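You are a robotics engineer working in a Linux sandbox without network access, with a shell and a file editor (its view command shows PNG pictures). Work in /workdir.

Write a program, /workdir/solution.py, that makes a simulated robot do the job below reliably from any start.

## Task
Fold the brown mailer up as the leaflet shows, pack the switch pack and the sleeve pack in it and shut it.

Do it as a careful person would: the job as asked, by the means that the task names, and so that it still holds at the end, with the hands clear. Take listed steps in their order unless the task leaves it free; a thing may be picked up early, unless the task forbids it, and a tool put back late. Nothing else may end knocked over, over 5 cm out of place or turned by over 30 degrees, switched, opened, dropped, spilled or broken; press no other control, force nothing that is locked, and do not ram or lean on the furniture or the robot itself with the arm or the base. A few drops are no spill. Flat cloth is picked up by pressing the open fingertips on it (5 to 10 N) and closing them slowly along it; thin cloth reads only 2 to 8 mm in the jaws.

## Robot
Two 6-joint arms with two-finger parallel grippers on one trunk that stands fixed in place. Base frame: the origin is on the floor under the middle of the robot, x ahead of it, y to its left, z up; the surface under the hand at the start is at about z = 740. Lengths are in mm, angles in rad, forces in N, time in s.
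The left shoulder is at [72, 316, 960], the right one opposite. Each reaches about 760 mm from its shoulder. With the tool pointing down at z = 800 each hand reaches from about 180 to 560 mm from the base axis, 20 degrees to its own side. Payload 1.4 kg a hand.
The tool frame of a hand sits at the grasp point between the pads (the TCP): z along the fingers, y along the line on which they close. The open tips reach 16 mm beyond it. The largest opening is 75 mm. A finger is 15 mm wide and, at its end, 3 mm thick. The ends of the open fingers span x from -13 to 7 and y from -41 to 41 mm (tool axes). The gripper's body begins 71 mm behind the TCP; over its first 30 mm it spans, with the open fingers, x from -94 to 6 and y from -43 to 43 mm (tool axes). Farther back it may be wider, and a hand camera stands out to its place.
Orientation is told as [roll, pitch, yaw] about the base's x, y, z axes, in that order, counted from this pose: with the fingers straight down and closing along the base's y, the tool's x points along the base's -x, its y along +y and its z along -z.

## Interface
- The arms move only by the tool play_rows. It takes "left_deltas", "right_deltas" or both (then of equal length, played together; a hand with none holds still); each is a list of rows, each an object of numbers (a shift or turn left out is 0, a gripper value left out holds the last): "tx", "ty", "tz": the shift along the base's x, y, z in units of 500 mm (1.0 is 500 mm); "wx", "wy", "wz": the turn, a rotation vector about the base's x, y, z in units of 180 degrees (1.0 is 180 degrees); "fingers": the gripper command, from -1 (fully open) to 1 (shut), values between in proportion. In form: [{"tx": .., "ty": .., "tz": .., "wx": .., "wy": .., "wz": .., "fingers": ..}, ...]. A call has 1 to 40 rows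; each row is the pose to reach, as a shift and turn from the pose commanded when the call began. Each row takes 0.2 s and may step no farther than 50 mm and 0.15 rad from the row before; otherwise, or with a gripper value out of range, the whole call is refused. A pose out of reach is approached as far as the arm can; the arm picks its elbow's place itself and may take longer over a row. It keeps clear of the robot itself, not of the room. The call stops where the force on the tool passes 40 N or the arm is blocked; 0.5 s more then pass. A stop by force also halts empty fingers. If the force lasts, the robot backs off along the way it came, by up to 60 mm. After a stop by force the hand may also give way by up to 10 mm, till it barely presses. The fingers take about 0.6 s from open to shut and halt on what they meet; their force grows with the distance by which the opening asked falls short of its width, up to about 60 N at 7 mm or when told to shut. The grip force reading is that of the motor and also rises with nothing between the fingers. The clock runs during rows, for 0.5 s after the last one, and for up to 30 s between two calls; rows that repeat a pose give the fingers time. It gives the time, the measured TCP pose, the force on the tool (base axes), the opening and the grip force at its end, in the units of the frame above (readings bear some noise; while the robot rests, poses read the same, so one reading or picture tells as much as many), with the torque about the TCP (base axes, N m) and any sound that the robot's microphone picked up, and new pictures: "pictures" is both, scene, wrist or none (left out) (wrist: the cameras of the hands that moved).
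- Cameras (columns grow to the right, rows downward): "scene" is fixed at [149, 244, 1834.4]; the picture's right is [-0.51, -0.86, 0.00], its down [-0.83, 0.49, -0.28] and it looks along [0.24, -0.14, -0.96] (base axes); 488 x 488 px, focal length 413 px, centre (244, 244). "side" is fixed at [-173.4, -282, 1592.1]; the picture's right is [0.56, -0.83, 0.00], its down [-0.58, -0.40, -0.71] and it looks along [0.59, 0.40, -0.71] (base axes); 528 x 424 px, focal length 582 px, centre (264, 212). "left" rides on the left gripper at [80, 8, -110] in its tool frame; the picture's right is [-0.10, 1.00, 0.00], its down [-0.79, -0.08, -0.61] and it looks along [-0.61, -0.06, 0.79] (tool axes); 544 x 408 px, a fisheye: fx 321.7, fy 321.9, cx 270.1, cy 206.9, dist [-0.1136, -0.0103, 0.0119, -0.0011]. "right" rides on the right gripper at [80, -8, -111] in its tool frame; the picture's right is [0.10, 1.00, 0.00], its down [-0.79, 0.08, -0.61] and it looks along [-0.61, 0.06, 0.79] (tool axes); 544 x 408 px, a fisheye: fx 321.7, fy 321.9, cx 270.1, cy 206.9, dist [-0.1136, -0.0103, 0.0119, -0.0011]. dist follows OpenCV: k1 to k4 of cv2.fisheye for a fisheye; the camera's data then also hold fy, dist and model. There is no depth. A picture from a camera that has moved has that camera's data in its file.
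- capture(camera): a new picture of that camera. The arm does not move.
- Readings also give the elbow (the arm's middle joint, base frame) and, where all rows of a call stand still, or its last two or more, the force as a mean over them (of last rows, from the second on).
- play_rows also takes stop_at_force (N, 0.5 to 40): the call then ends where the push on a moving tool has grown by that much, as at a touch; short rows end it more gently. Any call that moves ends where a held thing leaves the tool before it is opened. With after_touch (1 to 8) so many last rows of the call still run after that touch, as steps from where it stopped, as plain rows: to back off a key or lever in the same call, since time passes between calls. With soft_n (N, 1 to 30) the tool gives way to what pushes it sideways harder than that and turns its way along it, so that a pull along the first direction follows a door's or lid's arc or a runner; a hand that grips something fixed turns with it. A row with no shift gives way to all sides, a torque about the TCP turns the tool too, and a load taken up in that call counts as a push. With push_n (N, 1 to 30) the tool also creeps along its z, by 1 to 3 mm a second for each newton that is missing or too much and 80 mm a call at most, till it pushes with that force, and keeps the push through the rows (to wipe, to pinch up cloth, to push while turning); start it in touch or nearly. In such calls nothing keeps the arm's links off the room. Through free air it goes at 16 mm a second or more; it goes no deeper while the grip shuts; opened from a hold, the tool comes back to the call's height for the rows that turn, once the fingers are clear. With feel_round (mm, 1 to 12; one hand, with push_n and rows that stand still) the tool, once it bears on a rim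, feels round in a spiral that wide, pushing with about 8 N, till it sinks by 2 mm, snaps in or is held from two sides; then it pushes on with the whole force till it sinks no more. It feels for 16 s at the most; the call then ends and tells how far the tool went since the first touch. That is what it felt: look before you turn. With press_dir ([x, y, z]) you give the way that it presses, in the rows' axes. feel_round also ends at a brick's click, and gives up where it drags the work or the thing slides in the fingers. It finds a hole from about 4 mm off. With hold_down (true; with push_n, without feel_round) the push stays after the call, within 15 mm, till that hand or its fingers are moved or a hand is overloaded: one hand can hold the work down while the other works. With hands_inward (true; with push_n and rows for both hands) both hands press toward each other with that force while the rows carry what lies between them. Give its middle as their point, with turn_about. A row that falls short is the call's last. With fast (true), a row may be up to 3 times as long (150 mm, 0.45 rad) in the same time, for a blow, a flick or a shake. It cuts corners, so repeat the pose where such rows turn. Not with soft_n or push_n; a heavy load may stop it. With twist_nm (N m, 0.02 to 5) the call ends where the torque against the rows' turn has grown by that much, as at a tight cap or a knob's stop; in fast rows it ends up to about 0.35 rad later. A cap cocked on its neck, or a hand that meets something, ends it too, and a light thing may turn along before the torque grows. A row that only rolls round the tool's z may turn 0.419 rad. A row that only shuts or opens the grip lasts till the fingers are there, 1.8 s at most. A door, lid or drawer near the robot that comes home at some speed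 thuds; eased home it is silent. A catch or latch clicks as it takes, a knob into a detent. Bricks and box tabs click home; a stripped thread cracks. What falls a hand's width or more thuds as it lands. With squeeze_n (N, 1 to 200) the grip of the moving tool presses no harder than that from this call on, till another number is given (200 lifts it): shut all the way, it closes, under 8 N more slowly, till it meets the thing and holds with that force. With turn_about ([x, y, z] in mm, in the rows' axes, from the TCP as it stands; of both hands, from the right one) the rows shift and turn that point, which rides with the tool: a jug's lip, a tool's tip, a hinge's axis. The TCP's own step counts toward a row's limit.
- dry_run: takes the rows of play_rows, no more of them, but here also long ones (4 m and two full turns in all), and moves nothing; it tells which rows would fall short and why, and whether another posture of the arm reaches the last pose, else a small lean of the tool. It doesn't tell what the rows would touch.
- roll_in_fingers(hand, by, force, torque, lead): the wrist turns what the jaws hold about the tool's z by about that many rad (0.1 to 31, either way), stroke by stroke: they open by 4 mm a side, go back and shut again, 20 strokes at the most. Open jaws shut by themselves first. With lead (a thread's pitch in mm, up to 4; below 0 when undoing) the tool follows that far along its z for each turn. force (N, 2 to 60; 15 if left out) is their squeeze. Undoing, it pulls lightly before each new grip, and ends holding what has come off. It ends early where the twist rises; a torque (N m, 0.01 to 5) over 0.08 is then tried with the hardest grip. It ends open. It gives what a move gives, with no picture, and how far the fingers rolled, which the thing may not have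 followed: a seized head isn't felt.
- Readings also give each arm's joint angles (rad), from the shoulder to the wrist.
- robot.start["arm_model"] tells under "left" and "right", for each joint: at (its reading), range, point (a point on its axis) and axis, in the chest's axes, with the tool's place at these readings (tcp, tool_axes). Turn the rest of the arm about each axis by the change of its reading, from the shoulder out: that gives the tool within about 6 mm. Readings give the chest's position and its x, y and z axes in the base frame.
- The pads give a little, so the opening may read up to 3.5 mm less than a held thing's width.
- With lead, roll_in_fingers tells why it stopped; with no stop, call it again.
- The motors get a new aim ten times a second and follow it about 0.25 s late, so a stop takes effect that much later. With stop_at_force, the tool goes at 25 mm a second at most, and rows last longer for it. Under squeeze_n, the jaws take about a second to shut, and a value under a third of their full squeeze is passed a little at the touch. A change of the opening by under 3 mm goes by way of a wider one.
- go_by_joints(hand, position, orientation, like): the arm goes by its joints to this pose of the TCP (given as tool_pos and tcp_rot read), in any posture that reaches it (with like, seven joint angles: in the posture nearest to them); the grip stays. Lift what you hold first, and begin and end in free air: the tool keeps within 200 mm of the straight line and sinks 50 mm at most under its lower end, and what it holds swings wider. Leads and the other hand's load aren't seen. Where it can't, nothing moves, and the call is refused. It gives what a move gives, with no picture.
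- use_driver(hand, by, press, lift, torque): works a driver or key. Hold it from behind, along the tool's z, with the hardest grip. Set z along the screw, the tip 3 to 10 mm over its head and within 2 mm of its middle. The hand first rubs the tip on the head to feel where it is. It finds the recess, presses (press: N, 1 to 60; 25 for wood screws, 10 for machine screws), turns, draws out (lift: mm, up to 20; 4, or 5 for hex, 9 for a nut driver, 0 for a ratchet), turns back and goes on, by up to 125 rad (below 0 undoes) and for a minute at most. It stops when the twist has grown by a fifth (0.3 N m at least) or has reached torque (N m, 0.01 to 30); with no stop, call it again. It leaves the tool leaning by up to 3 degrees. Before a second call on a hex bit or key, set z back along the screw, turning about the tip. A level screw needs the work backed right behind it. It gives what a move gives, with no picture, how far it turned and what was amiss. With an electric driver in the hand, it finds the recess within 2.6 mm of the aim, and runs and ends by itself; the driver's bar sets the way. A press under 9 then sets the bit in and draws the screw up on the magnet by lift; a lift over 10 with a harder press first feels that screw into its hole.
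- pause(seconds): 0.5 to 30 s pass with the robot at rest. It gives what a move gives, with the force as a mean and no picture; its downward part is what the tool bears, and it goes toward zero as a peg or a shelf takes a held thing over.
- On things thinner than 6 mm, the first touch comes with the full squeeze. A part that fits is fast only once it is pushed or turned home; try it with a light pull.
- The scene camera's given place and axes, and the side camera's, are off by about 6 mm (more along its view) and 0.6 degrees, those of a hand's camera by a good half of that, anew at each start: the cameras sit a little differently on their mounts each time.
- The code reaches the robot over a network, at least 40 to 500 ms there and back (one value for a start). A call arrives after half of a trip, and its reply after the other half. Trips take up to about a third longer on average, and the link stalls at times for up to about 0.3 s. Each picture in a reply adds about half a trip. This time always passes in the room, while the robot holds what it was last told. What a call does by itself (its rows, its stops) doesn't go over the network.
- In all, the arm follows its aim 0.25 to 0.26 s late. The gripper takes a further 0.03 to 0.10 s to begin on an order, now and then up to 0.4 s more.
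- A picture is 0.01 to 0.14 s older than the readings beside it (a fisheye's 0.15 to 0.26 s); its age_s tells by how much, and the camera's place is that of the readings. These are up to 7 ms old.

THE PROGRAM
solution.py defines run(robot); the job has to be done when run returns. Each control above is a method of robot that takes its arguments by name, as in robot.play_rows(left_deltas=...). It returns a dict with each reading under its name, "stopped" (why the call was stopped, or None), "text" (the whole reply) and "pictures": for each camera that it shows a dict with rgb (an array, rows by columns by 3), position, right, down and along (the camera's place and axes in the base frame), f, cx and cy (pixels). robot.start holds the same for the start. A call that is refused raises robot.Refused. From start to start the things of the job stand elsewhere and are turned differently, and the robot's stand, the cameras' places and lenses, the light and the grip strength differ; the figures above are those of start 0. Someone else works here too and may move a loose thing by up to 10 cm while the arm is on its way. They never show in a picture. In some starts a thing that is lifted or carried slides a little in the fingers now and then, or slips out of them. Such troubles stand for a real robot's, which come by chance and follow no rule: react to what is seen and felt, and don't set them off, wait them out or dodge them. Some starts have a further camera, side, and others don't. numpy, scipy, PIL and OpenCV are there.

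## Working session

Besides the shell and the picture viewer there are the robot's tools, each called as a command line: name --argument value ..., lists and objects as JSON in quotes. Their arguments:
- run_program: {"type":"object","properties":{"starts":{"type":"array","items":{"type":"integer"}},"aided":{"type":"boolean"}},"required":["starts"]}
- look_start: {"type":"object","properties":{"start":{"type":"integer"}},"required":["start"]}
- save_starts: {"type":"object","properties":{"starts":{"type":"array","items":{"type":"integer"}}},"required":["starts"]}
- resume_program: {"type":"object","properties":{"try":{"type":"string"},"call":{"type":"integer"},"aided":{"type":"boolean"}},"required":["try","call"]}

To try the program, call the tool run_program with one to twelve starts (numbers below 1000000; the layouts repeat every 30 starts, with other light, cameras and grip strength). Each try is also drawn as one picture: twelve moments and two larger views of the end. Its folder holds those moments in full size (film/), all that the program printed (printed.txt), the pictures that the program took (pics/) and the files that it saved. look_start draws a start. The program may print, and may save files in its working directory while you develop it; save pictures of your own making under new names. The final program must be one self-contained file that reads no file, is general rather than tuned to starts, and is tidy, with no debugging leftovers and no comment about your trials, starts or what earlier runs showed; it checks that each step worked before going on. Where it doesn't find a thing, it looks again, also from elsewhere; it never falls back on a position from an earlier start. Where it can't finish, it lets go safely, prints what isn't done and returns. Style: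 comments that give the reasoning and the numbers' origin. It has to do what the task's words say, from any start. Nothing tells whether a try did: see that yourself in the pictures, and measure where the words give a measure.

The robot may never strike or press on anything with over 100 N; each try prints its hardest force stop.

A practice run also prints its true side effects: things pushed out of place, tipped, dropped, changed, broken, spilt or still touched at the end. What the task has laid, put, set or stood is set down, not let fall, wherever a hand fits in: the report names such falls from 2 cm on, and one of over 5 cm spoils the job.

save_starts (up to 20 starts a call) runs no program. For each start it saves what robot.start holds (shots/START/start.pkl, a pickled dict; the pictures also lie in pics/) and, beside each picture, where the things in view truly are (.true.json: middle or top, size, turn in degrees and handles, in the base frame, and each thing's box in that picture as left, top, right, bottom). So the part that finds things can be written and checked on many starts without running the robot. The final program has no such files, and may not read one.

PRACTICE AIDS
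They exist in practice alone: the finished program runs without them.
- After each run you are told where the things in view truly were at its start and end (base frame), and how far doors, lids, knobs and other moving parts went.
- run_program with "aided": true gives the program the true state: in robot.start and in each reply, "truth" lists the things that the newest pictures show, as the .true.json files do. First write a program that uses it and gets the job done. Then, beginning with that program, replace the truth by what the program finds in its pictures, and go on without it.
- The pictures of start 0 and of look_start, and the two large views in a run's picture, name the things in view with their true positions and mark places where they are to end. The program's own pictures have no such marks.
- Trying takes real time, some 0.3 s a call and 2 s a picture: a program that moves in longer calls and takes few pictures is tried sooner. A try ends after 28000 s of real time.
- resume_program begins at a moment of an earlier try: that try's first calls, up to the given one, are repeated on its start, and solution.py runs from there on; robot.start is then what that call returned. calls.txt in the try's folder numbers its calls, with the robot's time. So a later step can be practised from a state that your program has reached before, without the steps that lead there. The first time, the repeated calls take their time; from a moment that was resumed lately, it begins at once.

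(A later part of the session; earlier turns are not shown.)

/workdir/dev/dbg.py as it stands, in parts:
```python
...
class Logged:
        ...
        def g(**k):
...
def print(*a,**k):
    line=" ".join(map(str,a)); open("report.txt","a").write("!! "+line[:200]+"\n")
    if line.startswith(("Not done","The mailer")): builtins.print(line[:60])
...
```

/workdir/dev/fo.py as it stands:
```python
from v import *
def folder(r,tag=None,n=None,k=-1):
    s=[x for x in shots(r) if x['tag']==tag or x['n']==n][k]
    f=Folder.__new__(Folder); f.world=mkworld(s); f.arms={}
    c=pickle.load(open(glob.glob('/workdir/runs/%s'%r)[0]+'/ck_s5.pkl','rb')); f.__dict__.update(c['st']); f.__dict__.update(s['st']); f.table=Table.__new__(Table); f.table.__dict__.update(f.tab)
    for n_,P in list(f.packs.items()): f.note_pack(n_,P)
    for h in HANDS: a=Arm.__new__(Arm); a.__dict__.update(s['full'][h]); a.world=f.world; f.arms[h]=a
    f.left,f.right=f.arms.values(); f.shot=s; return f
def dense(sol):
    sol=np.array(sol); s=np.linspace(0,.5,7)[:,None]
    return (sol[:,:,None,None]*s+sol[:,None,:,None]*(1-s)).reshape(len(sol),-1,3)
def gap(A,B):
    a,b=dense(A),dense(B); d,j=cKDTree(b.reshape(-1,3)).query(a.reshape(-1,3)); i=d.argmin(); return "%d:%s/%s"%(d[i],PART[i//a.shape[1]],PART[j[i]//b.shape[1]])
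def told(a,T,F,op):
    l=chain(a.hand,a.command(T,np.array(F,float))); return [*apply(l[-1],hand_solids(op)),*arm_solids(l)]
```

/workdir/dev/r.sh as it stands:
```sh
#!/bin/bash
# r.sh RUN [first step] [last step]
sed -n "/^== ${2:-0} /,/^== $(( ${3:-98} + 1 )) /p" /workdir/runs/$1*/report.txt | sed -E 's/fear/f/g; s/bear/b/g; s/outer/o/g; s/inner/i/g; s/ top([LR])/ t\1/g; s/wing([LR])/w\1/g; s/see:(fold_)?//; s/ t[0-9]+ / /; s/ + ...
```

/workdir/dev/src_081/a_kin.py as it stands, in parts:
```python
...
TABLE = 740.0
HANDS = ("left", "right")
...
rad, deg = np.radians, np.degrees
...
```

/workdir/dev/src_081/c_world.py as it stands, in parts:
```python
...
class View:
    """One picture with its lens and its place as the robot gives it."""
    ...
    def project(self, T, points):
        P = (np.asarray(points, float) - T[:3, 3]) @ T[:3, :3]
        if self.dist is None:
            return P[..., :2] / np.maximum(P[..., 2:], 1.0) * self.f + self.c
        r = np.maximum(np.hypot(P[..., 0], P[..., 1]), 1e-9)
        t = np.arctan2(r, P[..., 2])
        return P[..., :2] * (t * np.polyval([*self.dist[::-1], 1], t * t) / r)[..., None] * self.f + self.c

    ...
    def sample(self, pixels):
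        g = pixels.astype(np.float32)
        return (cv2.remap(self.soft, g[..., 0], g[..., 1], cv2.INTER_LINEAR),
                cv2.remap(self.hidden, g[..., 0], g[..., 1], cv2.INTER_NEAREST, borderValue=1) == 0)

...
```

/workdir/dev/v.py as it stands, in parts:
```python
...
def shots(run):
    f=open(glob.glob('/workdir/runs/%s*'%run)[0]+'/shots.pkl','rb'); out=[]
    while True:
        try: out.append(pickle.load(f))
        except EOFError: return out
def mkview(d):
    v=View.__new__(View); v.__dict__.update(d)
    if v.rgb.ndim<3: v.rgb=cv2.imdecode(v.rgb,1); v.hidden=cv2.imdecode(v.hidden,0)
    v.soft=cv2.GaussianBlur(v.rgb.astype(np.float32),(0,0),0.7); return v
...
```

```bash
cd /workdir; cat src/c_world.py
```

```text
def mesh(xs, ys, z):
    return np.stack(np.meshgrid(xs, ys, [float(z)], indexing="ij"), -1)[:, :, 0]


class View:
    """One picture with its lens and its place as the robot gives it."""

    def __init__(self, name, pic):
        self.name = name
        self.rgb = np.ascontiguousarray(pic["rgb"]).astype(np.uint8)
        u, _, vt = np.linalg.svd(np.array([pic["right"], pic["down"], pic["along"]], float).T)
        self.T = self.given = pose(u @ vt, pic["position"])    # T gets the corrected place
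        self.f = np.array([pic["f"], pic.get("fy", pic["f"])], float)
        self.c = np.array([pic["cx"], pic["cy"]], float)
        self.dist = np.array(pic["dist"], float) if pic.get("model") == "fisheye" else None
        self.soft = cv2.GaussianBlur(self.rgb.astype(np.float32), (0, 0), 0.7)
        self.hidden = np.ones(self.rgb.shape[:2], np.uint8)
        self.hidden[3:-3, 3:-3] = 0
        if self.dist is not None:
            rows, cols = np.indices(self.hidden.shape)
            self.hidden[np.hypot(cols - self.c[0], rows - self.c[1]) > 0.885 * self.f[0]] = 1
        self.joints = self.strain = None

    def project(self, T, points):
        P = (np.asarray(points, float) - T[:3, 3]) @ T[:3, :3]
        if self.dist is None:
            return P[..., :2] / np.maximum(P[..., 2:], 1.0) * self.f + self.c
        r = np.maximum(np.hypot(P[..., 0], P[..., 1]), 1e-9)
        t = np.arctan2(r, P[..., 2])
        return P[..., :2] * (t * np.polyval([*self.dist[::-1], 1], t * t) / r)[..., None] * self.f + self.c

    def ground(self):
        """For each pixel, the x and y at which its ray comes down to the table's height; far off if it never does."""
        flat = (np.dstack(np.indices(self.hidden.shape)[::-1]) - self.c) / self.f
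        r = np.linalg.norm(flat, axis=2, keepdims=True) + 1e-9
        if self.dist is not None:
            t = np.linspace(0, 1.3, 60)
            flat *= np.tan(np.interp(r, t * np.polyval([*self.dist[::-1], 1], t * t), t)) / r
        rays = np.dstack([flat, np.ones_like(r)]) @ self.T[:3, :3].T
        return self.T[:2, 3] + rays[..., :2] * (TABLE - self.T[2, 3]) / np.minimum(rays[..., 2:], -1e-3)

    def sample(self, pixels):
        g = pixels.astype(np.float32)
        return (cv2.remap(self.soft, g[..., 0], g[..., 1], cv2.INTER_LINEAR),
                cv2.remap(self.hidden, g[..., 0], g[..., 1], cv2.INTER_NEAREST, borderValue=1) == 0)

    def plan(self, xs, ys, z):
        """The level plane at height z as a picture with rows along x, and where it is in sight."""
        return self.sample(self.project(self.T, mesh(xs, ys, z)))

    def covered(self, *outlines):
        mask = np.zeros_like(self.hidden)
        for outline in outlines:
            cv2.fillPoly(mask, [(8 * self.project(self.T, outline)).astype(np.int32)], 1, shift=3)
        return mask > 0

    def hide(self, T, solids, margin):
        mask = np.zeros_like(self.hidden)
        for solid in solids:
            ahead = solid[(solid - T[:3, 3]) @ T[:3, 2] > 5]
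            if len(ahead) > 2:
                cv2.fillConvexPoly(mask, cv2.convexHull(self.project(T, ahead).astype(np.int32)), 1)
        self.hidden |= cv2.dilate(mask, np.ones((2 * margin + 1,) * 2, np.uint8))


def finger_tips(view, mount, opening):
    """The pixels of the two open fingertips in their own hand's picture, or None."""
    tips = []
    along, across = np.arange(-45, 30, 0.25), np.arange(-30, 30, 0.25)
    for s in (1, -1):
        p = np.array([5, s * (opening / 2 + 1), 16.0])
        a, b = view.project(mount, [p, p - 10 * Z])
        d = unit(a - b)
        n = np.array([-d[1], d[0]])
        im = view.sample(a + along[:, None, None] * d + across[None, :, None] * n)[0].mean(2)
        level = (np.percentile(im[:60], 20) + np.median(im[120:])) / 2
        for _ in range(2):
            blobs = ndimage.label(im < level)[0]
            root = blobs[20][blobs[20] > 0]
            if not len(root):
                return None
            finger = blobs == np.bincount(root).argmax()
            end = np.flatnonzero(finger.any(1)).max()
            if not 50 < end < 280 or finger[end - 16].sum() > 50:
                return None
            middle = np.nonzero(finger[end - 16:])[1].mean()
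            level = (im[end - 30, int(middle)] + im[end + 14, int(middle)]) / 2
        tips.append(a + along[end] * d + (across[0] + middle * 0.25) * n)
    return np.array(tips)


def first_hits(F, eye, points):
    """For the rays from eye through points: where (1 is at the point) they meet each panel, else infinity."""
    R, o = F[:, :3, :3], F[:, :3, 3]
    e = np.einsum("pi,pij->pj", eye - o, R)
    d = (points - eye) @ R
    t = -e[:, 2:] / np.where(abs(d[..., 2]) < 1e-6, 1e-6, d[..., 2])
    inside = panel_at(e[:, None, :2] + t[..., None] * d[..., :2]) == np.arange(len(F))[:, None]
    return np.where(inside & (t > 0), t, np.inf)


class World:
    """All that is estimated from pictures, as one Gaussian."""
    ARM = np.r_[1.0, 1.2, 1.2, 2.2, 2.2, 2.8, [0.9] * 3, [5.0] * 3, 0.07, 0.4, [0.3] * 3, [0.25] * 3]
    FIXED = np.r_[6.0, 6.0, 12.0, [0.6] * 3]
    AT = {"left": slice(0, 20), "right": slice(20, 40), "scene": slice(40, 46), "side": slice(46, 52)}
    BOX = ["x", "y", "z", "roll", "pitch", "yaw"] + NAMES[1:]
    INDEX = {name: 52 + i for i, name in enumerate(BOX)}

    def __init__(self):
        spread = np.r_[self.ARM, self.ARM, self.FIXED, self.FIXED, 15, 15, 0.1, 0.03, 0.03, 4, [0.1] * 16]
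        self.x, self.P = np.zeros(len(spread)), np.diag(spread ** 2)
        self["z"] = TABLE + HALF
        self.mount = {}

    def __getitem__(self, name):
        return self.x[self.INDEX[name]]

    def __setitem__(self, name, value):
        self.x[self.INDEX[name]] = value

    def spread(self, name):
        return np.sqrt(self.P[self.INDEX[name], self.INDEX[name]])

    def saved(self):
        return self.x.copy(), self.P.copy()

    def restore(self, saved):
        self.x, self.P = saved[0].copy(), saved[1].copy()

    def expect(self, **beliefs):
        """Forget what was known of these values: name=(value, spread)."""
        for name, (value, spread) in beliefs.items():
            i = self.INDEX[name]
            self.P[i] = self.P[:, i] = 0
            self.x[i], self.P[i, i] = value, spread ** 2

    def loosen(self, mm=0.0, **spreads):
        for name, spread in {"x": mm, "y": mm, "yaw": mm / 2, **spreads}.items():
            self.P[self.INDEX[name], self.INDEX[name]] += spread ** 2

    def floor(self):
        b = self.x[52:58]
        return pose(turn(Z, b[5]) @ from_rotvec(rad([b[3], b[4], 0])), b[:3])

    def ground(self):
        """The mailer's axes, level, with the origin on the table under the middle of its floor."""
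        return pose(turn(Z, self["yaw"]), (self["x"], self["y"], TABLE))

    def panels(self, **angles):
        return frames(self.floor(), {**dict(zip(NAMES[1:], self.x[58:])), **angles})

    def _base(self, hand, a):
        foot, R = np.array([60, 300 * SIGN[hand], 920.0]), from_rotvec(rad(a[6:9]))
        return pose(R, foot - R @ foot + a[9:12])

    @staticmethod
    def _joint_error(hand, a, q, strain):
        torque = weight_torques(hand, chain(hand, q)) + STIFF * strain
        return rad(a[:6] - (0.12 + a[12]) * np.clip(torque / (STIFF * DRAG), -1, 1)
                   - (1 + a[13]) * torque * (0.04, 0.04, 0.04, 0.1, 0.1, 0.1))

    def tool(self, hand, q, strain, a=None):
        """Where the TCP truly is when the joints read q and trail their command by strain."""
        a = self.x[self.AT[hand]] if a is None else a
        return self._base(hand, a) @ chain(hand, q + self._joint_error(hand, a, q, strain))[-1]

    def true_joints(self, hand, T):
        return joints_for(hand, inv(self._base(hand, self.x[self.AT[hand]])) @ T)

    def reading_for(self, hand, q, strain):
        return q - self._joint_error(hand, self.x[self.AT[hand]], q, strain)

    def camera(self, view, a=None):
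        a = self.x[self.AT[view.name]] if a is None else a
        if view.name not in HANDS:
            return view.given @ pose(from_rotvec(rad(a[3:])), a[:3])
        R = from_rotvec(rad(a[14:17]))
        return (self.tool(view.name, view.joints, view.strain, a) @ pose(R, TIP - R @ TIP + a[17:20])
                @ self.mount[view.name])

    def _camera_slopes(self, view):
        """Shift and turn (own axes) of the camera for each unit of its parameters and of this picture's jitter."""
        a, back = self.x[self.AT[view.name]], inv(self.camera(view))
        moved = [back @ self.camera(view, a + 0.01 * e) for e in np.eye(len(a))]
        slopes = np.array([[*D[:3, 3], D[2, 1], D[0, 2], D[1, 0]] for D in moved]).T * 100
        if view.name not in HANDS:
            return slopes, np.diag([0.05] * 3 + [2e-4] * 3)
        loose = 1 + 0.5 * abs(view.strain * STIFF).max()
        return slopes, np.diag([0.35] * 3 + [rad(0.09)] * 3) * loose

    def rim_in(self, view):
        """The rim points that this view shows: indices, places, pixels, outward normals in the picture,
        pixels along those for each mm, and which of them have no card behind them."""
        panel, beyond, T = RIM_PANEL, RIM_NEXT, view.T
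        F = np.array(list(self.panels().values()))
        R, eye = F[panel, :3, :3], T[:3, 3]
        p = np.einsum("nij,nj->ni", R, RIM_AT) + F[panel, :3, 3]
        t, face = np.einsum("nij,nj->ni", R, RIM_ALONG), R[:, :, 2]
        k = np.cross(t, p - eye)
        far, across = np.linalg.norm(p - eye, axis=1), np.linalg.norm(k, axis=1)
        k *= (np.sign((k * np.cross(t, face)).sum(1)) / np.maximum(across, 1e-6))[:, None]
        crease = beyond != 255
        # The outline is drawn by the card's near or far face, or by the round back of a crease.
        p = p + HALF * np.where(crease[:, None], k, np.sign((k * face).sum(1))[:, None] * face)
        pixel = far / view.f[0]
        hits = first_hits(F, eye, p + k * (2.5 * pixel)[:, None]).min(0)
        covered = first_hits(F, eye, p - k * (2.0 * pixel)[:, None])
        covered[panel, np.arange(len(p))] = np.inf
        covered[beyond[crease], np.flatnonzero(crease)] = np.inf
        open_ = np.isinf(hits)
        keep = (across > 0.25 * far) & (open_ | ((hits - 1) * far > 6) & ((covered.min(0) - 1) * far > -4))
        uv = view.project(T, p)
        keep &= view.sample(uv[None])[1][0] & ((p - eye) @ T[:3, 2] > 20)
        p, uv = p[keep], uv[keep]
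        grad = np.stack([view.project(T, p + 0.01 * e) - uv for e in np.eye(3)], 2) * 100
        along = np.einsum("nij,nj->ni", grad, t[keep])
        normal = np.c_[along[:, 1], -along[:, 0]] / np.linalg.norm(along, axis=1)[:, None]
        normal *= np.sign(np.einsum("ni,nij,nj->n", normal, grad, k[keep]))[:, None]
        return np.flatnonzero(keep), p, uv, normal, np.einsum("ni,nij->nj", normal, grad), open_[keep]

    def shadow(self, view, names, **angles):
        """The pixels that these panels cover."""
        F = self.panels(**angles)
        return view.covered(*(apply(F[name], OUTLINES[name]) for name in names))

    def scan(self, views, names, angles, table):
        """For each row of angles of these creases: the area (mm2) of brown that the panels beyond the first
        crease account for, less the area that they should cover and that isn't brown."""
        moving, scores = [n for n in NAMES if _carries(names[0], n)], np.zeros(len(angles))
        for view in views:
            red = np.log((view.soft[..., 0] + 8) / (view.soft[..., 1] + 8))
            rest, seen = self.shadow(view, set(NAMES) - set(moving)), view.hidden == 0
            if (rest & seen).sum() > 100:
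                # Card is redder than grey by about 0.3, and less red than the orange tray by about 0.6.
                red -= np.median(red[rest & seen])
                card = np.clip(np.minimum(red + 0.15, 0.35 - red) / 0.07, -1, 1) * (seen & ~rest)
                # Wood in the room is as brown, so brown counts only in front of the table.
                card[(card > 0) & ~table.under(view.ground())] = 0
                middle = apply(self.panels()[names[-1]], OUTLINES[names[-1]].mean(0))
                pixel = np.linalg.norm(middle - view.T[:3, 3]) / view.f[0]
                scores += [card[self.shadow(view, moving, **dict(zip(names, a)))].sum() * pixel ** 2 for a in angles]
        return scores

    def _box_slopes(self, panel, p, g):
        F = self.panels()
        M = F["floor"]
        moment = np.cross(p - M[:3, 3], g) * rad(1)
        J = np.zeros((len(p), 22))
        J[:, :3], J[:, 3:6] = g, moment @ np.c_[M[:3, :2], Z]
        for j, name in enumerate(NAMES[1:]):
            _, at, axis, _ = PANELS[name]
            on = CARRIES[j + 1, panel]
            J[on, 6 + j] = np.cross(p[on] - apply(F[name], (*at, 0)), g[on]) @ (F[name][:3, :3] @ axis) * rad(1)
        return J

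    def fit(self, views, rounds=7, inner=False):
        """Pull the model's rim onto the edges in these pictures; gives the share of the rim that lies on one."""
        n, x0 = len(self.x), self.x.copy()
        size = n + 6 * len(views)
        C = np.eye(size)
        C[:n, :n] = self.P
        prior, d = np.linalg.inv(C), np.zeros(size)
        slopes = [self._camera_slopes(v) for v in views]
        wide = C
        for turn_ in range(rounds):
            Js, offsets, widths, found, panels = [], [], [], [], []
            for j, (view, (slope, jitter)) in enumerate(zip(views, slopes)):
                own = slice(n + 6 * j, n + 6 * j + 6)
                e = jitter @ d[own]
                T = view.T = self.camera(view) @ pose(from_rotvec(e[3:]), e[:3])
                i, p, uv, normal, g, open_ = self.rim_in(view)
                if not inner:
                    i, p, uv, normal, g, open_ = (a[open_] for a in (i, p, uv, normal, g, open_))
                if not len(i):
                    continue
                Jc = -np.c_[g @ T[:3, :3], np.cross(p - T[:3, 3], g) @ T[:3, :3]]
                J = np.zeros((len(i), size))
                J[:, self.AT[view.name]], J[:, own] = Jc @ slope, Jc @ jitter
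                J[:, 52:n] = self._box_slopes(RIM_PANEL[i], p, g)
                width = np.clip(2.5 * np.sqrt(((J @ wide) * J).sum(1)), 3, 45)
                offset, ok = find_edges(view, uv, normal, width, open_)
                Js.append(J), offsets.append(offset), widths.append(width), found.append(ok * np.where(open_, 1, .3))
                panels.append(RIM_PANEL[i])
                view.marks = uv, normal, offset, ok, open_
            if not Js:
                self.x = x0
                return 0.0
            J, r, width, ok, panel = map(np.concatenate, (Js, offsets, widths, found, panels))
            step = np.zeros(size)
            for k in range(5):
                scale = np.maximum(0.8, width / (2 + 2 * k))
                w = ok / (1 + ((r - J @ step) / scale) ** 2) ** (1 + (k > 1)) / (1.5 * scale) ** 2
                H = prior + J.T @ (J * w[:, None])
                step = np.linalg.solve(H, J.T @ (w * r) - prior @ d)
            d += step
            self.x = x0 + d[:n]
            C = np.linalg.inv(H)
            wide = 0.35 * wide + 0.65 * C
        self.P = (C[:n, :n] + C[:n, :n].T) / 2
        good = (ok > 0) & (abs(r - J @ step) < 1.5)
        self.support = {name: (int(good[panel == i].sum()), int((panel == i).sum())) for i, name in enumerate(NAMES)}
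        return good.mean()


def _carries(upper, name):
    return name is not None and (name == upper or _carries(upper, PANELS[name][0]))


CARRIES = np.array([[_carries(a, b) for b in NAMES] for a in NAMES])


FAINT = 0.05    # an edge's least contrast over two pixels, as a share of the brightness: above the cameras' grain


def edge_strength(view, uv, normal, steps, open_):
    colour, seen = view.sample(uv[:, None] + steps[None, :, None] * normal[:, None])
    brown, light = colour[..., 0] - colour[..., 1], colour.mean(2)
    level = light.mean(1, keepdims=True) + 20
    return np.where(open_[:, None], brown[:, :-2] - brown[:, 2:], abs(light[:, :-2] - light[:, 2:])) / level * seen[:, 1:-1]


def find_edges(view, uv, normal, width, open_):
    """How far along each normal the nearest good edge lies (pixels), and whether there is one."""
    reach = int(np.ceil(width.max())) + 2
    steps = np.arange(-reach, reach + 1.0)
    strength, steps = edge_strength(view, uv, normal, steps, open_), steps[1:-1]
    near = np.clip(1 - 0.5 * (steps / width[:, None]) ** 2, 0, 1) * (abs(steps) <= width[:, None])
    peak = (strength[:, 1:-1] >= strength[:, :-2]) & (strength[:, 1:-1] >= strength[:, 2:])
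    score = (strength * near)[:, 1:-1] * peak
    j, rows = score.argmax(1) + 1, np.arange(len(uv))
    a, b, c = strength[rows, j - 1], strength[rows, j], strength[rows, j + 1]
    return steps[j] + np.clip(0.5 * (a - c) / np.minimum(a - 2 * b + c, -1e-6), -1, 1), score.max(1) > FAINT
```

```bash
cd /workdir; cat > solution.py <<'E'
import sys, os
A="numpy" in sys.modules
def run(robot):
    print(A, {k:v for k,v in os.environ.items() if "THREAD" in k}, sys.version)
E
```

```text
(no output)
```

run_program --starts '[0]' --aided true

```text
start 0: the program ran to its end; ended at 0 s after 0 calls; force stops 0; side effects: none; picture: runs/082_start0/film.png
truly, at the start (base frame, mm): brown mailer middle [401.0, 179.0, 742.0], turned -28.0 degrees; switch pack middle [436.0, -243.0, 749.0], turned 123.0 degrees; brown mailer inside top [403.0, 182.0, 743.0], turned -28.0 degrees; sleeve pack middle [453.0, 497.0, 748.0], turned -148.0 degrees; scrap tray middle [405.0, -490.0, 754.0], turned -90.0 degrees; rusty switch middle [310.0, -600.0, 744.0], turned -85.0 degrees; switch lead middle [455.0, -587.0, 742.0]; brown mailer left lid wing middle [389.0, 381.0, 742.0], turned to -0.0 degrees (shut 90.0, open 0.0); brown mailer left inner wall middle [232.0, 267.0, 742.0], turned to -0.0 degrees (shut 90.0, open 0.0); brown mailer left back ear middle [339.0, 308.0, 742.0], turned to -0.0 degrees (shut 90.0, open 0.0); bright switch middle [450.0, -625.0, 744.0], turned -96.0 degrees; brown mailer left wall top middle [261.0, 252.0, 742.0], turned to -0.0 degrees (shut 90.0, open 0.0); brown mailer left outer wall middle [291.0, 236.0, 742.0], turned to -0.0 degrees (shut 90.0, open 0.0); brown mailer lid middle [481.0, 332.0, 742.0], turned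 to 0.0 degrees (shut 90.0, open 0.0); brown mailer tuck flap middle [519.0, 404.0, 741.0], turned to 0.0 degrees (shut 90.0, open 0.0); brown mailer back wall middle [442.0, 256.0, 742.0], turned to -0.0 degrees (shut 90.0, open 0.0)
truly, at the end (base frame, mm): brown mailer middle [401.0, 179.0, 742.0], turned -28.0 degrees; switch pack middle [436.0, -243.0, 749.0], turned 123.0 degrees; brown mailer inside top [403.0, 182.0, 743.0], turned -28.0 degrees; sleeve pack middle [453.0, 497.0, 748.0], turned -148.0 degrees; scrap tray middle [405.0, -490.0, 754.0], turned -90.0 degrees; rusty switch middle [310.0, -600.0, 744.0], turned -85.0 degrees; switch lead middle [455.0, -587.0, 742.0]; brown mailer left lid wing middle [389.0, 381.0, 742.0], turned to -0.0 degrees (shut 90.0, open 0.0); brown mailer left inner wall middle [232.0, 267.0, 742.0], turned to -0.0 degrees (shut 90.0, open 0.0); brown mailer left back ear middle [339.0, 308.0, 742.0], turned to -0.0 degrees (shut 90.0, open 0.0); bright switch middle [450.0, -625.0, 744.0], turned -96.0 degrees; brown mailer left wall top middle [261.0, 252.0, 742.0], turned to -0.0 degrees (shut 90.0, open 0.0); brown mailer left outer wall middle [291.0, 236.0, 742.0], turned to -0.0 degrees (shut 90.0, open 0.0); brown mailer lid middle [481.0, 332.0, 742.0], turned to 0.0 degrees (shut 90.0, open 0.0); brown mailer tuck flap middle [519.0, 404.0, 741.0], turned to 0.0 degrees (shut 90.0, open 0.0); brown mailer back wall middle [442.0, 256.0, 742.0], turned to -0.0 degrees (shut 90.0, open 0.0)
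truly, parts that move: brown mailer left lid wing turns from 90 (shut) to 0 (open) degrees: -0 at the start, -0 to -0 on the way, -0 at the end; brown mailer left inner wall turns from 90 (shut) to 0 (open) degrees: -0 at the start, -0 to -0 on the way, -0 at the end; brown mailer left back ear turns from 90 (shut) to 0 (open) degrees: -0 at the start, -0 to -0 on the way, -0 at the end; brown mailer left wall top turns from 90 (shut) to 0 (open) degrees: -0 at the start, -0 to -0 on the way, -0 at the end; brown mailer left outer wall turns from 90 (shut) to 0 (open) degrees: -0 at the start, -0 to -0 on the way, -0 at the end; brown mailer lid turns from 90 (shut) to 0 (open) degrees: 0 at the start, 0 to 0 on the way, 0 at the end; brown mailer tuck flap turns from 90 (shut) to 0 (open) degrees: 0 at the start, 0 to 0 on the way, 0 at the end; brown mailer back wall turns from 90 (shut) to 0 (open) degrees: -0 at the start, -0 to -0 on the way, -0 at the end
True {'OPENBLAS_NUM_THREADS': '1', 'OMP_NUM_THREADS': '1'} 3.13.15 (main, Aug  5 2026, 12:25:43) [GCC 15.3.0]
```

```bash
cd /workdir/dev; head -12 st.py; ls ../pics | head; ls *.png; python3 - <<'E'
import cv2,glob
im=cv2.imread('/workdir/shots/29/pics/000_scene.png') if glob.glob('/workdir/shots/29/pics/000_scene.png') else None
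print(glob.glob('/workdir/shots/29/pics/*.png'))
cv2.imwrite('a.png',cv2.resize(im[0:190,40:300],None,fx=4.5,fy=4.5,interpolation=cv2.INTER_CUBIC))
E
```

```text
from q import *
import pickle,json
def start(k):
    d=pickle.load(open('/workdir/shots/%d/start.pkl'%k,'rb')); tr={}
    for f in glob.glob('/workdir/shots/%d/pics/*.true.json'%k):
        j=json.load(open(f)); tr.update({t['name']:t for t in (j if isinstance(j,list) else j['things'])})
    return d,tr
a.png
b.png
['/workdir/shots/29/pics/000_scene.png', '/workdir/shots/29/pics/000_left.png', '/workdir/shots/29/pics/000_right.png', '/workdir/shots/29/pics/000_side.png']
```

View /workdir/dev/a.png

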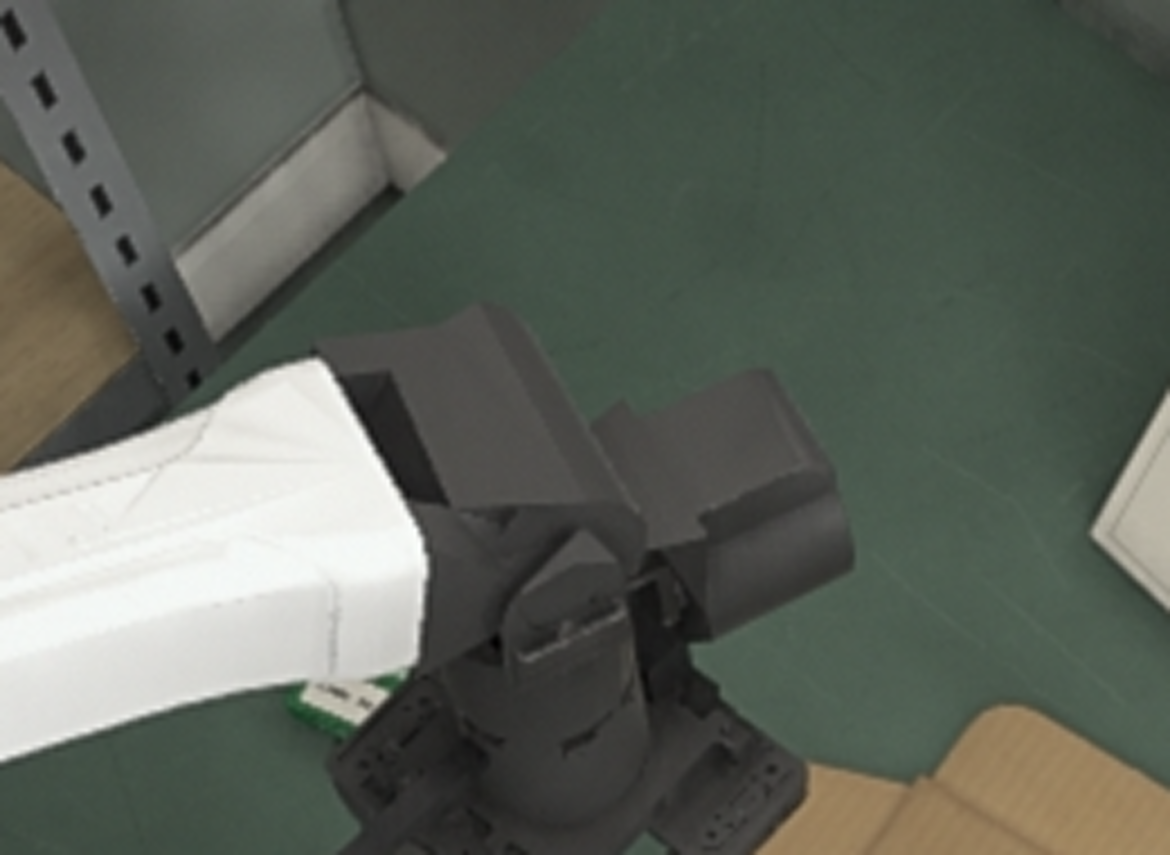

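```bash
cd /workdir/dev; head -20 q.py | cut -c1-160; sed -n 1,25p v.py | cut -c1-200
```

```text
"""offline queries: from q import *"""
import glob
for _f in sorted(glob.glob('/workdir/src/*.py')): exec(open(_f).read())
from scipy.spatial import ConvexHull
np.set_printoptions(precision=2,suppress=True,linewidth=200)
B=pose(None,(415,0,TABLE))
def setB(x,y=0,yaw=0): B[:]=pose(turn(Z,yaw),(x,y,TABLE))
def P(x,y,h,yaw=0,lean=0,spin=0,at=TIP): return B@grip_pose(np.array([x,y,h],float),yaw,lean,spin,np.array(at,float))
_g=np.stack(np.meshgrid(np.arange(-224,224,2.),np.arange(-118,284,2.)),-1).reshape(-1,2); _l=panel_at(_g)
def card(**ang):
    for k in list(ang):
        if k+"L" in NAMES: ang.setdefault(k+"L",ang[k]); ang.setdefault(k+"R",ang[k])
    return frames(B@pose(turn(Z,-90),(0,0,HALF)),ang)
def sdist(solids,pts):
    return np.array([(pts@(e:=ConvexHull(s).equations)[:,:3].T+e[:,3]).max(1).min() for s in solids])
PART=["f+"]*5+["f-"]*5+["body","wrist","stalk","cam","upper","fore","w1","w2"]
def solids(hand,T,op):
    q=joints_for(hand,T); return list(apply(T,hand_solids(op)))+([] if q is None else arm_solids(chain(hand,q)))
def rm(hand,T):
    q=joints_for(hand,T)
"""v.py RUN cols scale [crop=x0,y0,x1,y1] [m] tag:cam ...  -> dev/a.png ; m = overlay model"""
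import sys,pickle; sys.path.insert(0,'/workdir/dev')
from q import *
def shots(run):
    f=open(glob.glob('/workdir/runs/%s*'%run)[0]+'/shots.pkl','rb'); out=[]
    while True:
        try: out.append(pickle.load(f))
        except EOFError: return out
def mkview(d):
    v=View.__new__(View); v.__dict__.update(d)
    if v.rgb.ndim<3: v.rgb=cv2.imdecode(v.rgb,1); v.hidden=cv2.imdecode(v.hidden,0)
    v.soft=cv2.GaussianBlur(v.rgb.astype(np.float32),(0,0),0.7); return v
def mkworld(s):
    w=World(); w.__dict__.update({k:(v.copy() if hasattr(v,'copy') else v) for k,v in s['world'].items()}); return w
def paint(v,w,sc,crop=None,model=True,label=""):
    im=cv2.resize(v.rgb[...,::-1],None,fx=sc,fy=sc,interpolation=cv2.INTER_CUBIC if sc>1 else cv2.INTER_AREA)
    if model:
        F=w.panels()
        for n in NAMES:
            o=np.array(PANELS[n][3],float); o=np.concatenate([np.linspace(a,b,6) for a,b in zip(o,np.roll(o,-1,0))])
            cv2.polylines(im,[((v.project(v.T,apply(F[n],np.c_[o,np.zeros(len(o))]))+.5)*sc*8).astype(np.int32)],True,(0,255,255),1,cv2.LINE_AA,3)
    if crop is None and v.name not in HANDS:
        c=v.project(v.T,apply(w.floor(),(0,30,40))); r=210*v.f[0]/np.linalg.norm(v.T[:3,3]-w.floor()[:3,3])
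        k=408/(2*r); im=cv2.warpAffine(im,np.array([[k,0,(272-c[0]*k)*sc],[0,k,(204-c[1]*k)*sc]]),(int(544*sc),int(408*sc)),flags=cv2.INTER_CUBIC)
    elif crop: im=im[int(crop[1]*sc):int(crop[3]*sc),int(crop[0]*sc):int(crop[2]*sc)].copy()
```

```bash
cd /workdir/dev; sed -i '2s/.*/import glob,os; os.environ["OPENBLAS_NUM_THREADS"]="1"/' q.py; python3 - <<'E'
from fo import *
best=(0,)
for r in ('081_start45','081_start59'):
    f=folder(r,'tuck_in'); t=f.table; L=t.leaflet; along=np.cross(Z,t.back); a=L@along
    up=np.sin(rad(25))*t.back+np.cos(rad(25))*Z
    G=np.array([[t.near*t.back+x*along+TABLE*Z+h*up for x in np.arange(a.max()+20,a.min()-20,-.45)] for h in np.arange(330,-10,-.45)])
    for s in shots(r):
        for d in s['views']:
            if d['name'] not in HANDS and d['name']!='side': continue
            v=View.__new__(View); v.__dict__.update(d); uv=v.project(v.T,G[40:-40:60,40:-40:60]).reshape(-1,2)
            ins=((uv>0)&(uv<(520,400))).all(1).mean(); area=cv2.contourArea(cv2.convexHull(uv.astype(np.float32)))
            if ins>.97 and area>best[0]:
                v=mkview(d); im,seen=v.sample(v.project(v.T,G))
                if seen.mean()>.9: best=(area,r,s['n'],d['name']); g=v.project(v.T,G).astype(np.float32); out=cv2.remap(v.rgb,g[...,0],g[...,1],cv2.INTER_CUBIC)
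print(best); cv2.imwrite('a.png',out[...,::-1])
E
```

```text
(0,)Traceback (most recent call last):
  File "<stdin>", line 15, in <module>
NameError: name 'out' is not defined. Did you mean: 'oct'?
```

View /workdir/dev/a.png

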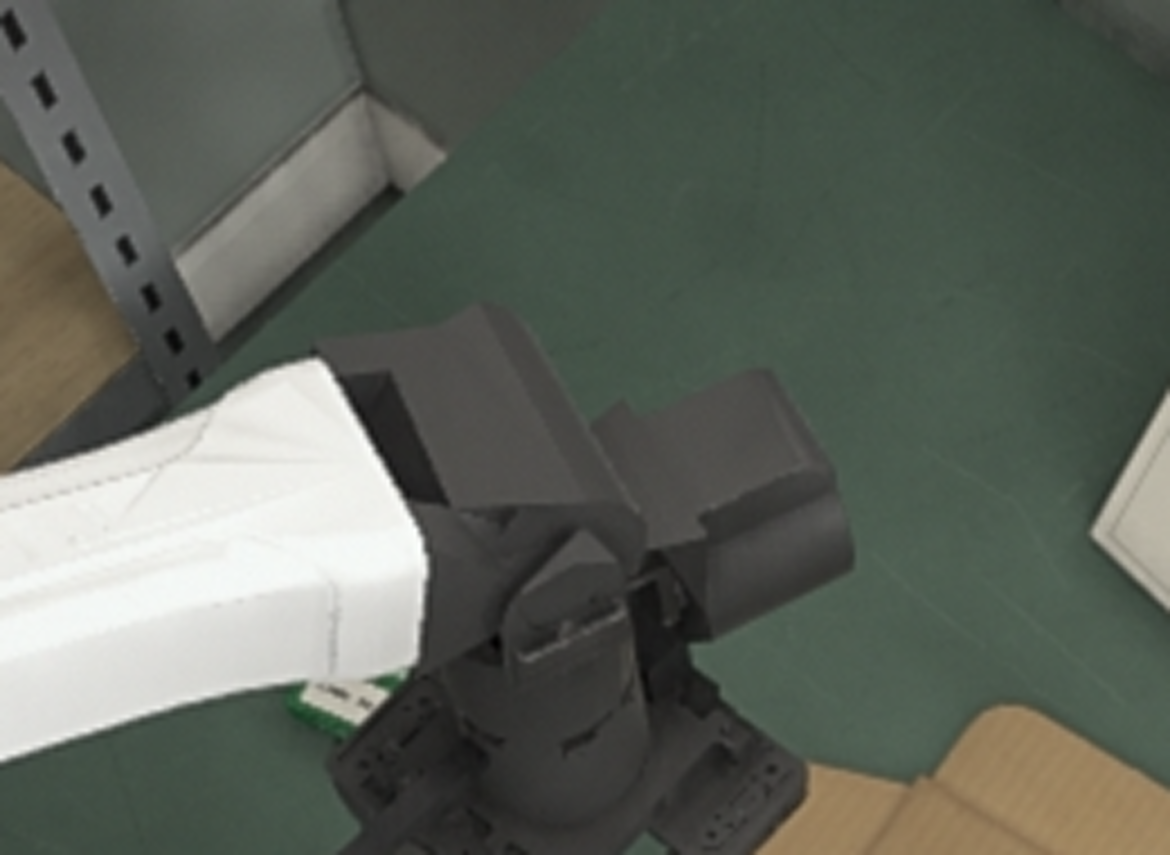

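```bash
cd /workdir/dev; python3 - <<'E'
import cv2,numpy as np
im=cv2.imread('/workdir/start0/pics/000_side.png'); m=(im.min(2)>170).astype(np.uint8)
im=cv2.imread('/workdir/runs/081_start59/film/'+sorted(__import__('os').listdir('/workdir/runs/081_start59/film'))[1]); print(im.shape)
s=im.shape[0]/400
M=cv2.getPerspectiveTransform(np.float32([(43,46),(205,-40),(240,55),(102,140)])*s,np.float32([(0,0),(900,0),(900,560),(0,560)]))
cv2.imwrite('a.png',cv2.warpPerspective(im,M,(900,560),flags=cv2.INTER_CUBIC))
E
```

```text
(400, 640, 3)
```

View /workdir/dev/a.png

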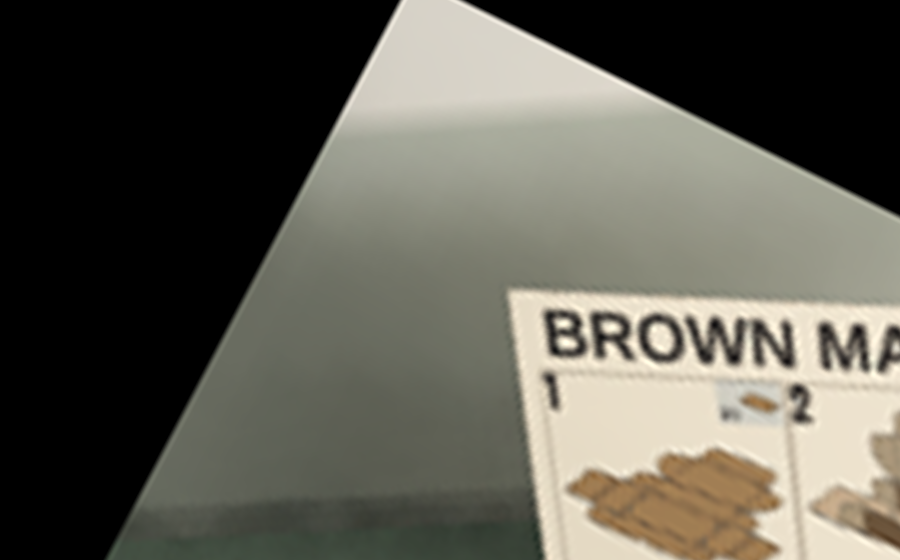

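```bash
cd /workdir/dev; python3 - <<'E'
import cv2,os
im=cv2.imread('/workdir/runs/081_start59/film/'+sorted(os.listdir('/workdir/runs/081_start59/film'))[1])
cv2.imwrite('a.png',cv2.resize(im[0:200,140:400],None,fx=3.5,fy=3.5,interpolation=cv2.INTER_CUBIC))
E
```

```text
(no output)
```

View /workdir/dev/a.png

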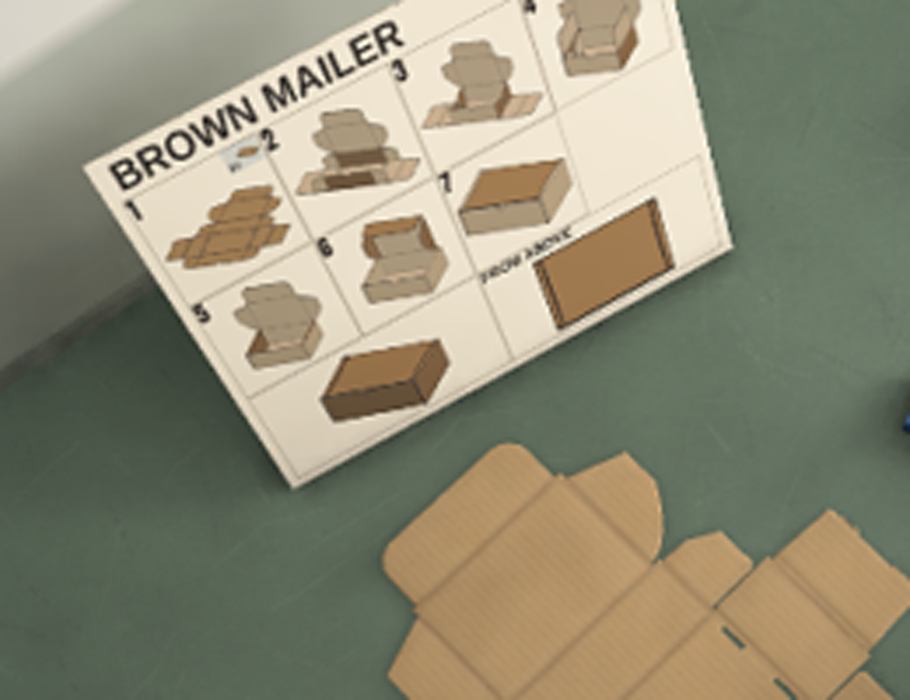

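```bash
cd /workdir; grep -H "left the tool\|is not in the\|not to be seen" runs/07[4-9]*/report.txt runs/08*/report.txt | grep -v " # " | sed 's|runs/||; s|/report.txt||' | cut -c1-150; bash dev/r.sh 081_start33 3 4 | cut -c1-170; sed -n 46,60p runs/081_start33/calls.txt | tr '\n' ';'; grep -H "PACK SHIFT\|MOVED" runs/07[4-9]*/report.txt runs/080*/report.txt | sed 's|runs/||; s|/report.txt||' | cut -c1-110
```

```text
080_start45:!! lay the switch pack aside: stopped in row 1 (right hand): the held thing left the tool; the commanded pose is now the measured one
080_start47:!! lay the switch pack aside: stopped in row 9 (right hand): the held thing left the tool; the commanded pose is now the measured one
081_start33:!! lay the switch pack aside: stopped in row 9 (right hand): the held thing left the tool; the commanded pose is now the measured one
== 3 lay the switch pack aside
!!    # 51 stopped in row 9 (right hand): the held thing left the tool; the commanded pose is now the measured one
!! lay the switch pack aside: stopped in row 9 (right hand): the held thing left the tool; the commanded pose is now the measured one
57 recover 0.96 386,72,8 e(-3,1,1)  sw(405,-358,749),0
!! locate carrier switch pack 58
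62 end 386,72,8 e(-3,1,1) 
ck 63 t110
== 4 lay the sleeve pack aside
79 end 386,72,8 e(-3,1,1) 
ck 80 t143
== 5 fold the back wall
46 75.8 s capture;47 77.0 s play_rows;48 78.3 s play_rows;49 81.6 s play_rows;50 82.7 s play_rows;51 86.2 s play_rows;52 88.9 s play_rows;53 92.6 s play_rows;54 97.0 s play_rows;55 97.1 s capture;56 97.5 s capture;57 97.8 s capture;58 98.3 s capture;59 98.6 s capture;60 103.6 s play_rows;079_start50:100 t159 MOVED:approach  | 393,38,36 e(5,-10,-2) 
080_start41:!! PACK SHIFT pick switch pack (535,-274) (500,-311) 50
080_start47:172 t381 MOVED:drag  | 384,35,38 e(-6,-0,1) 
```

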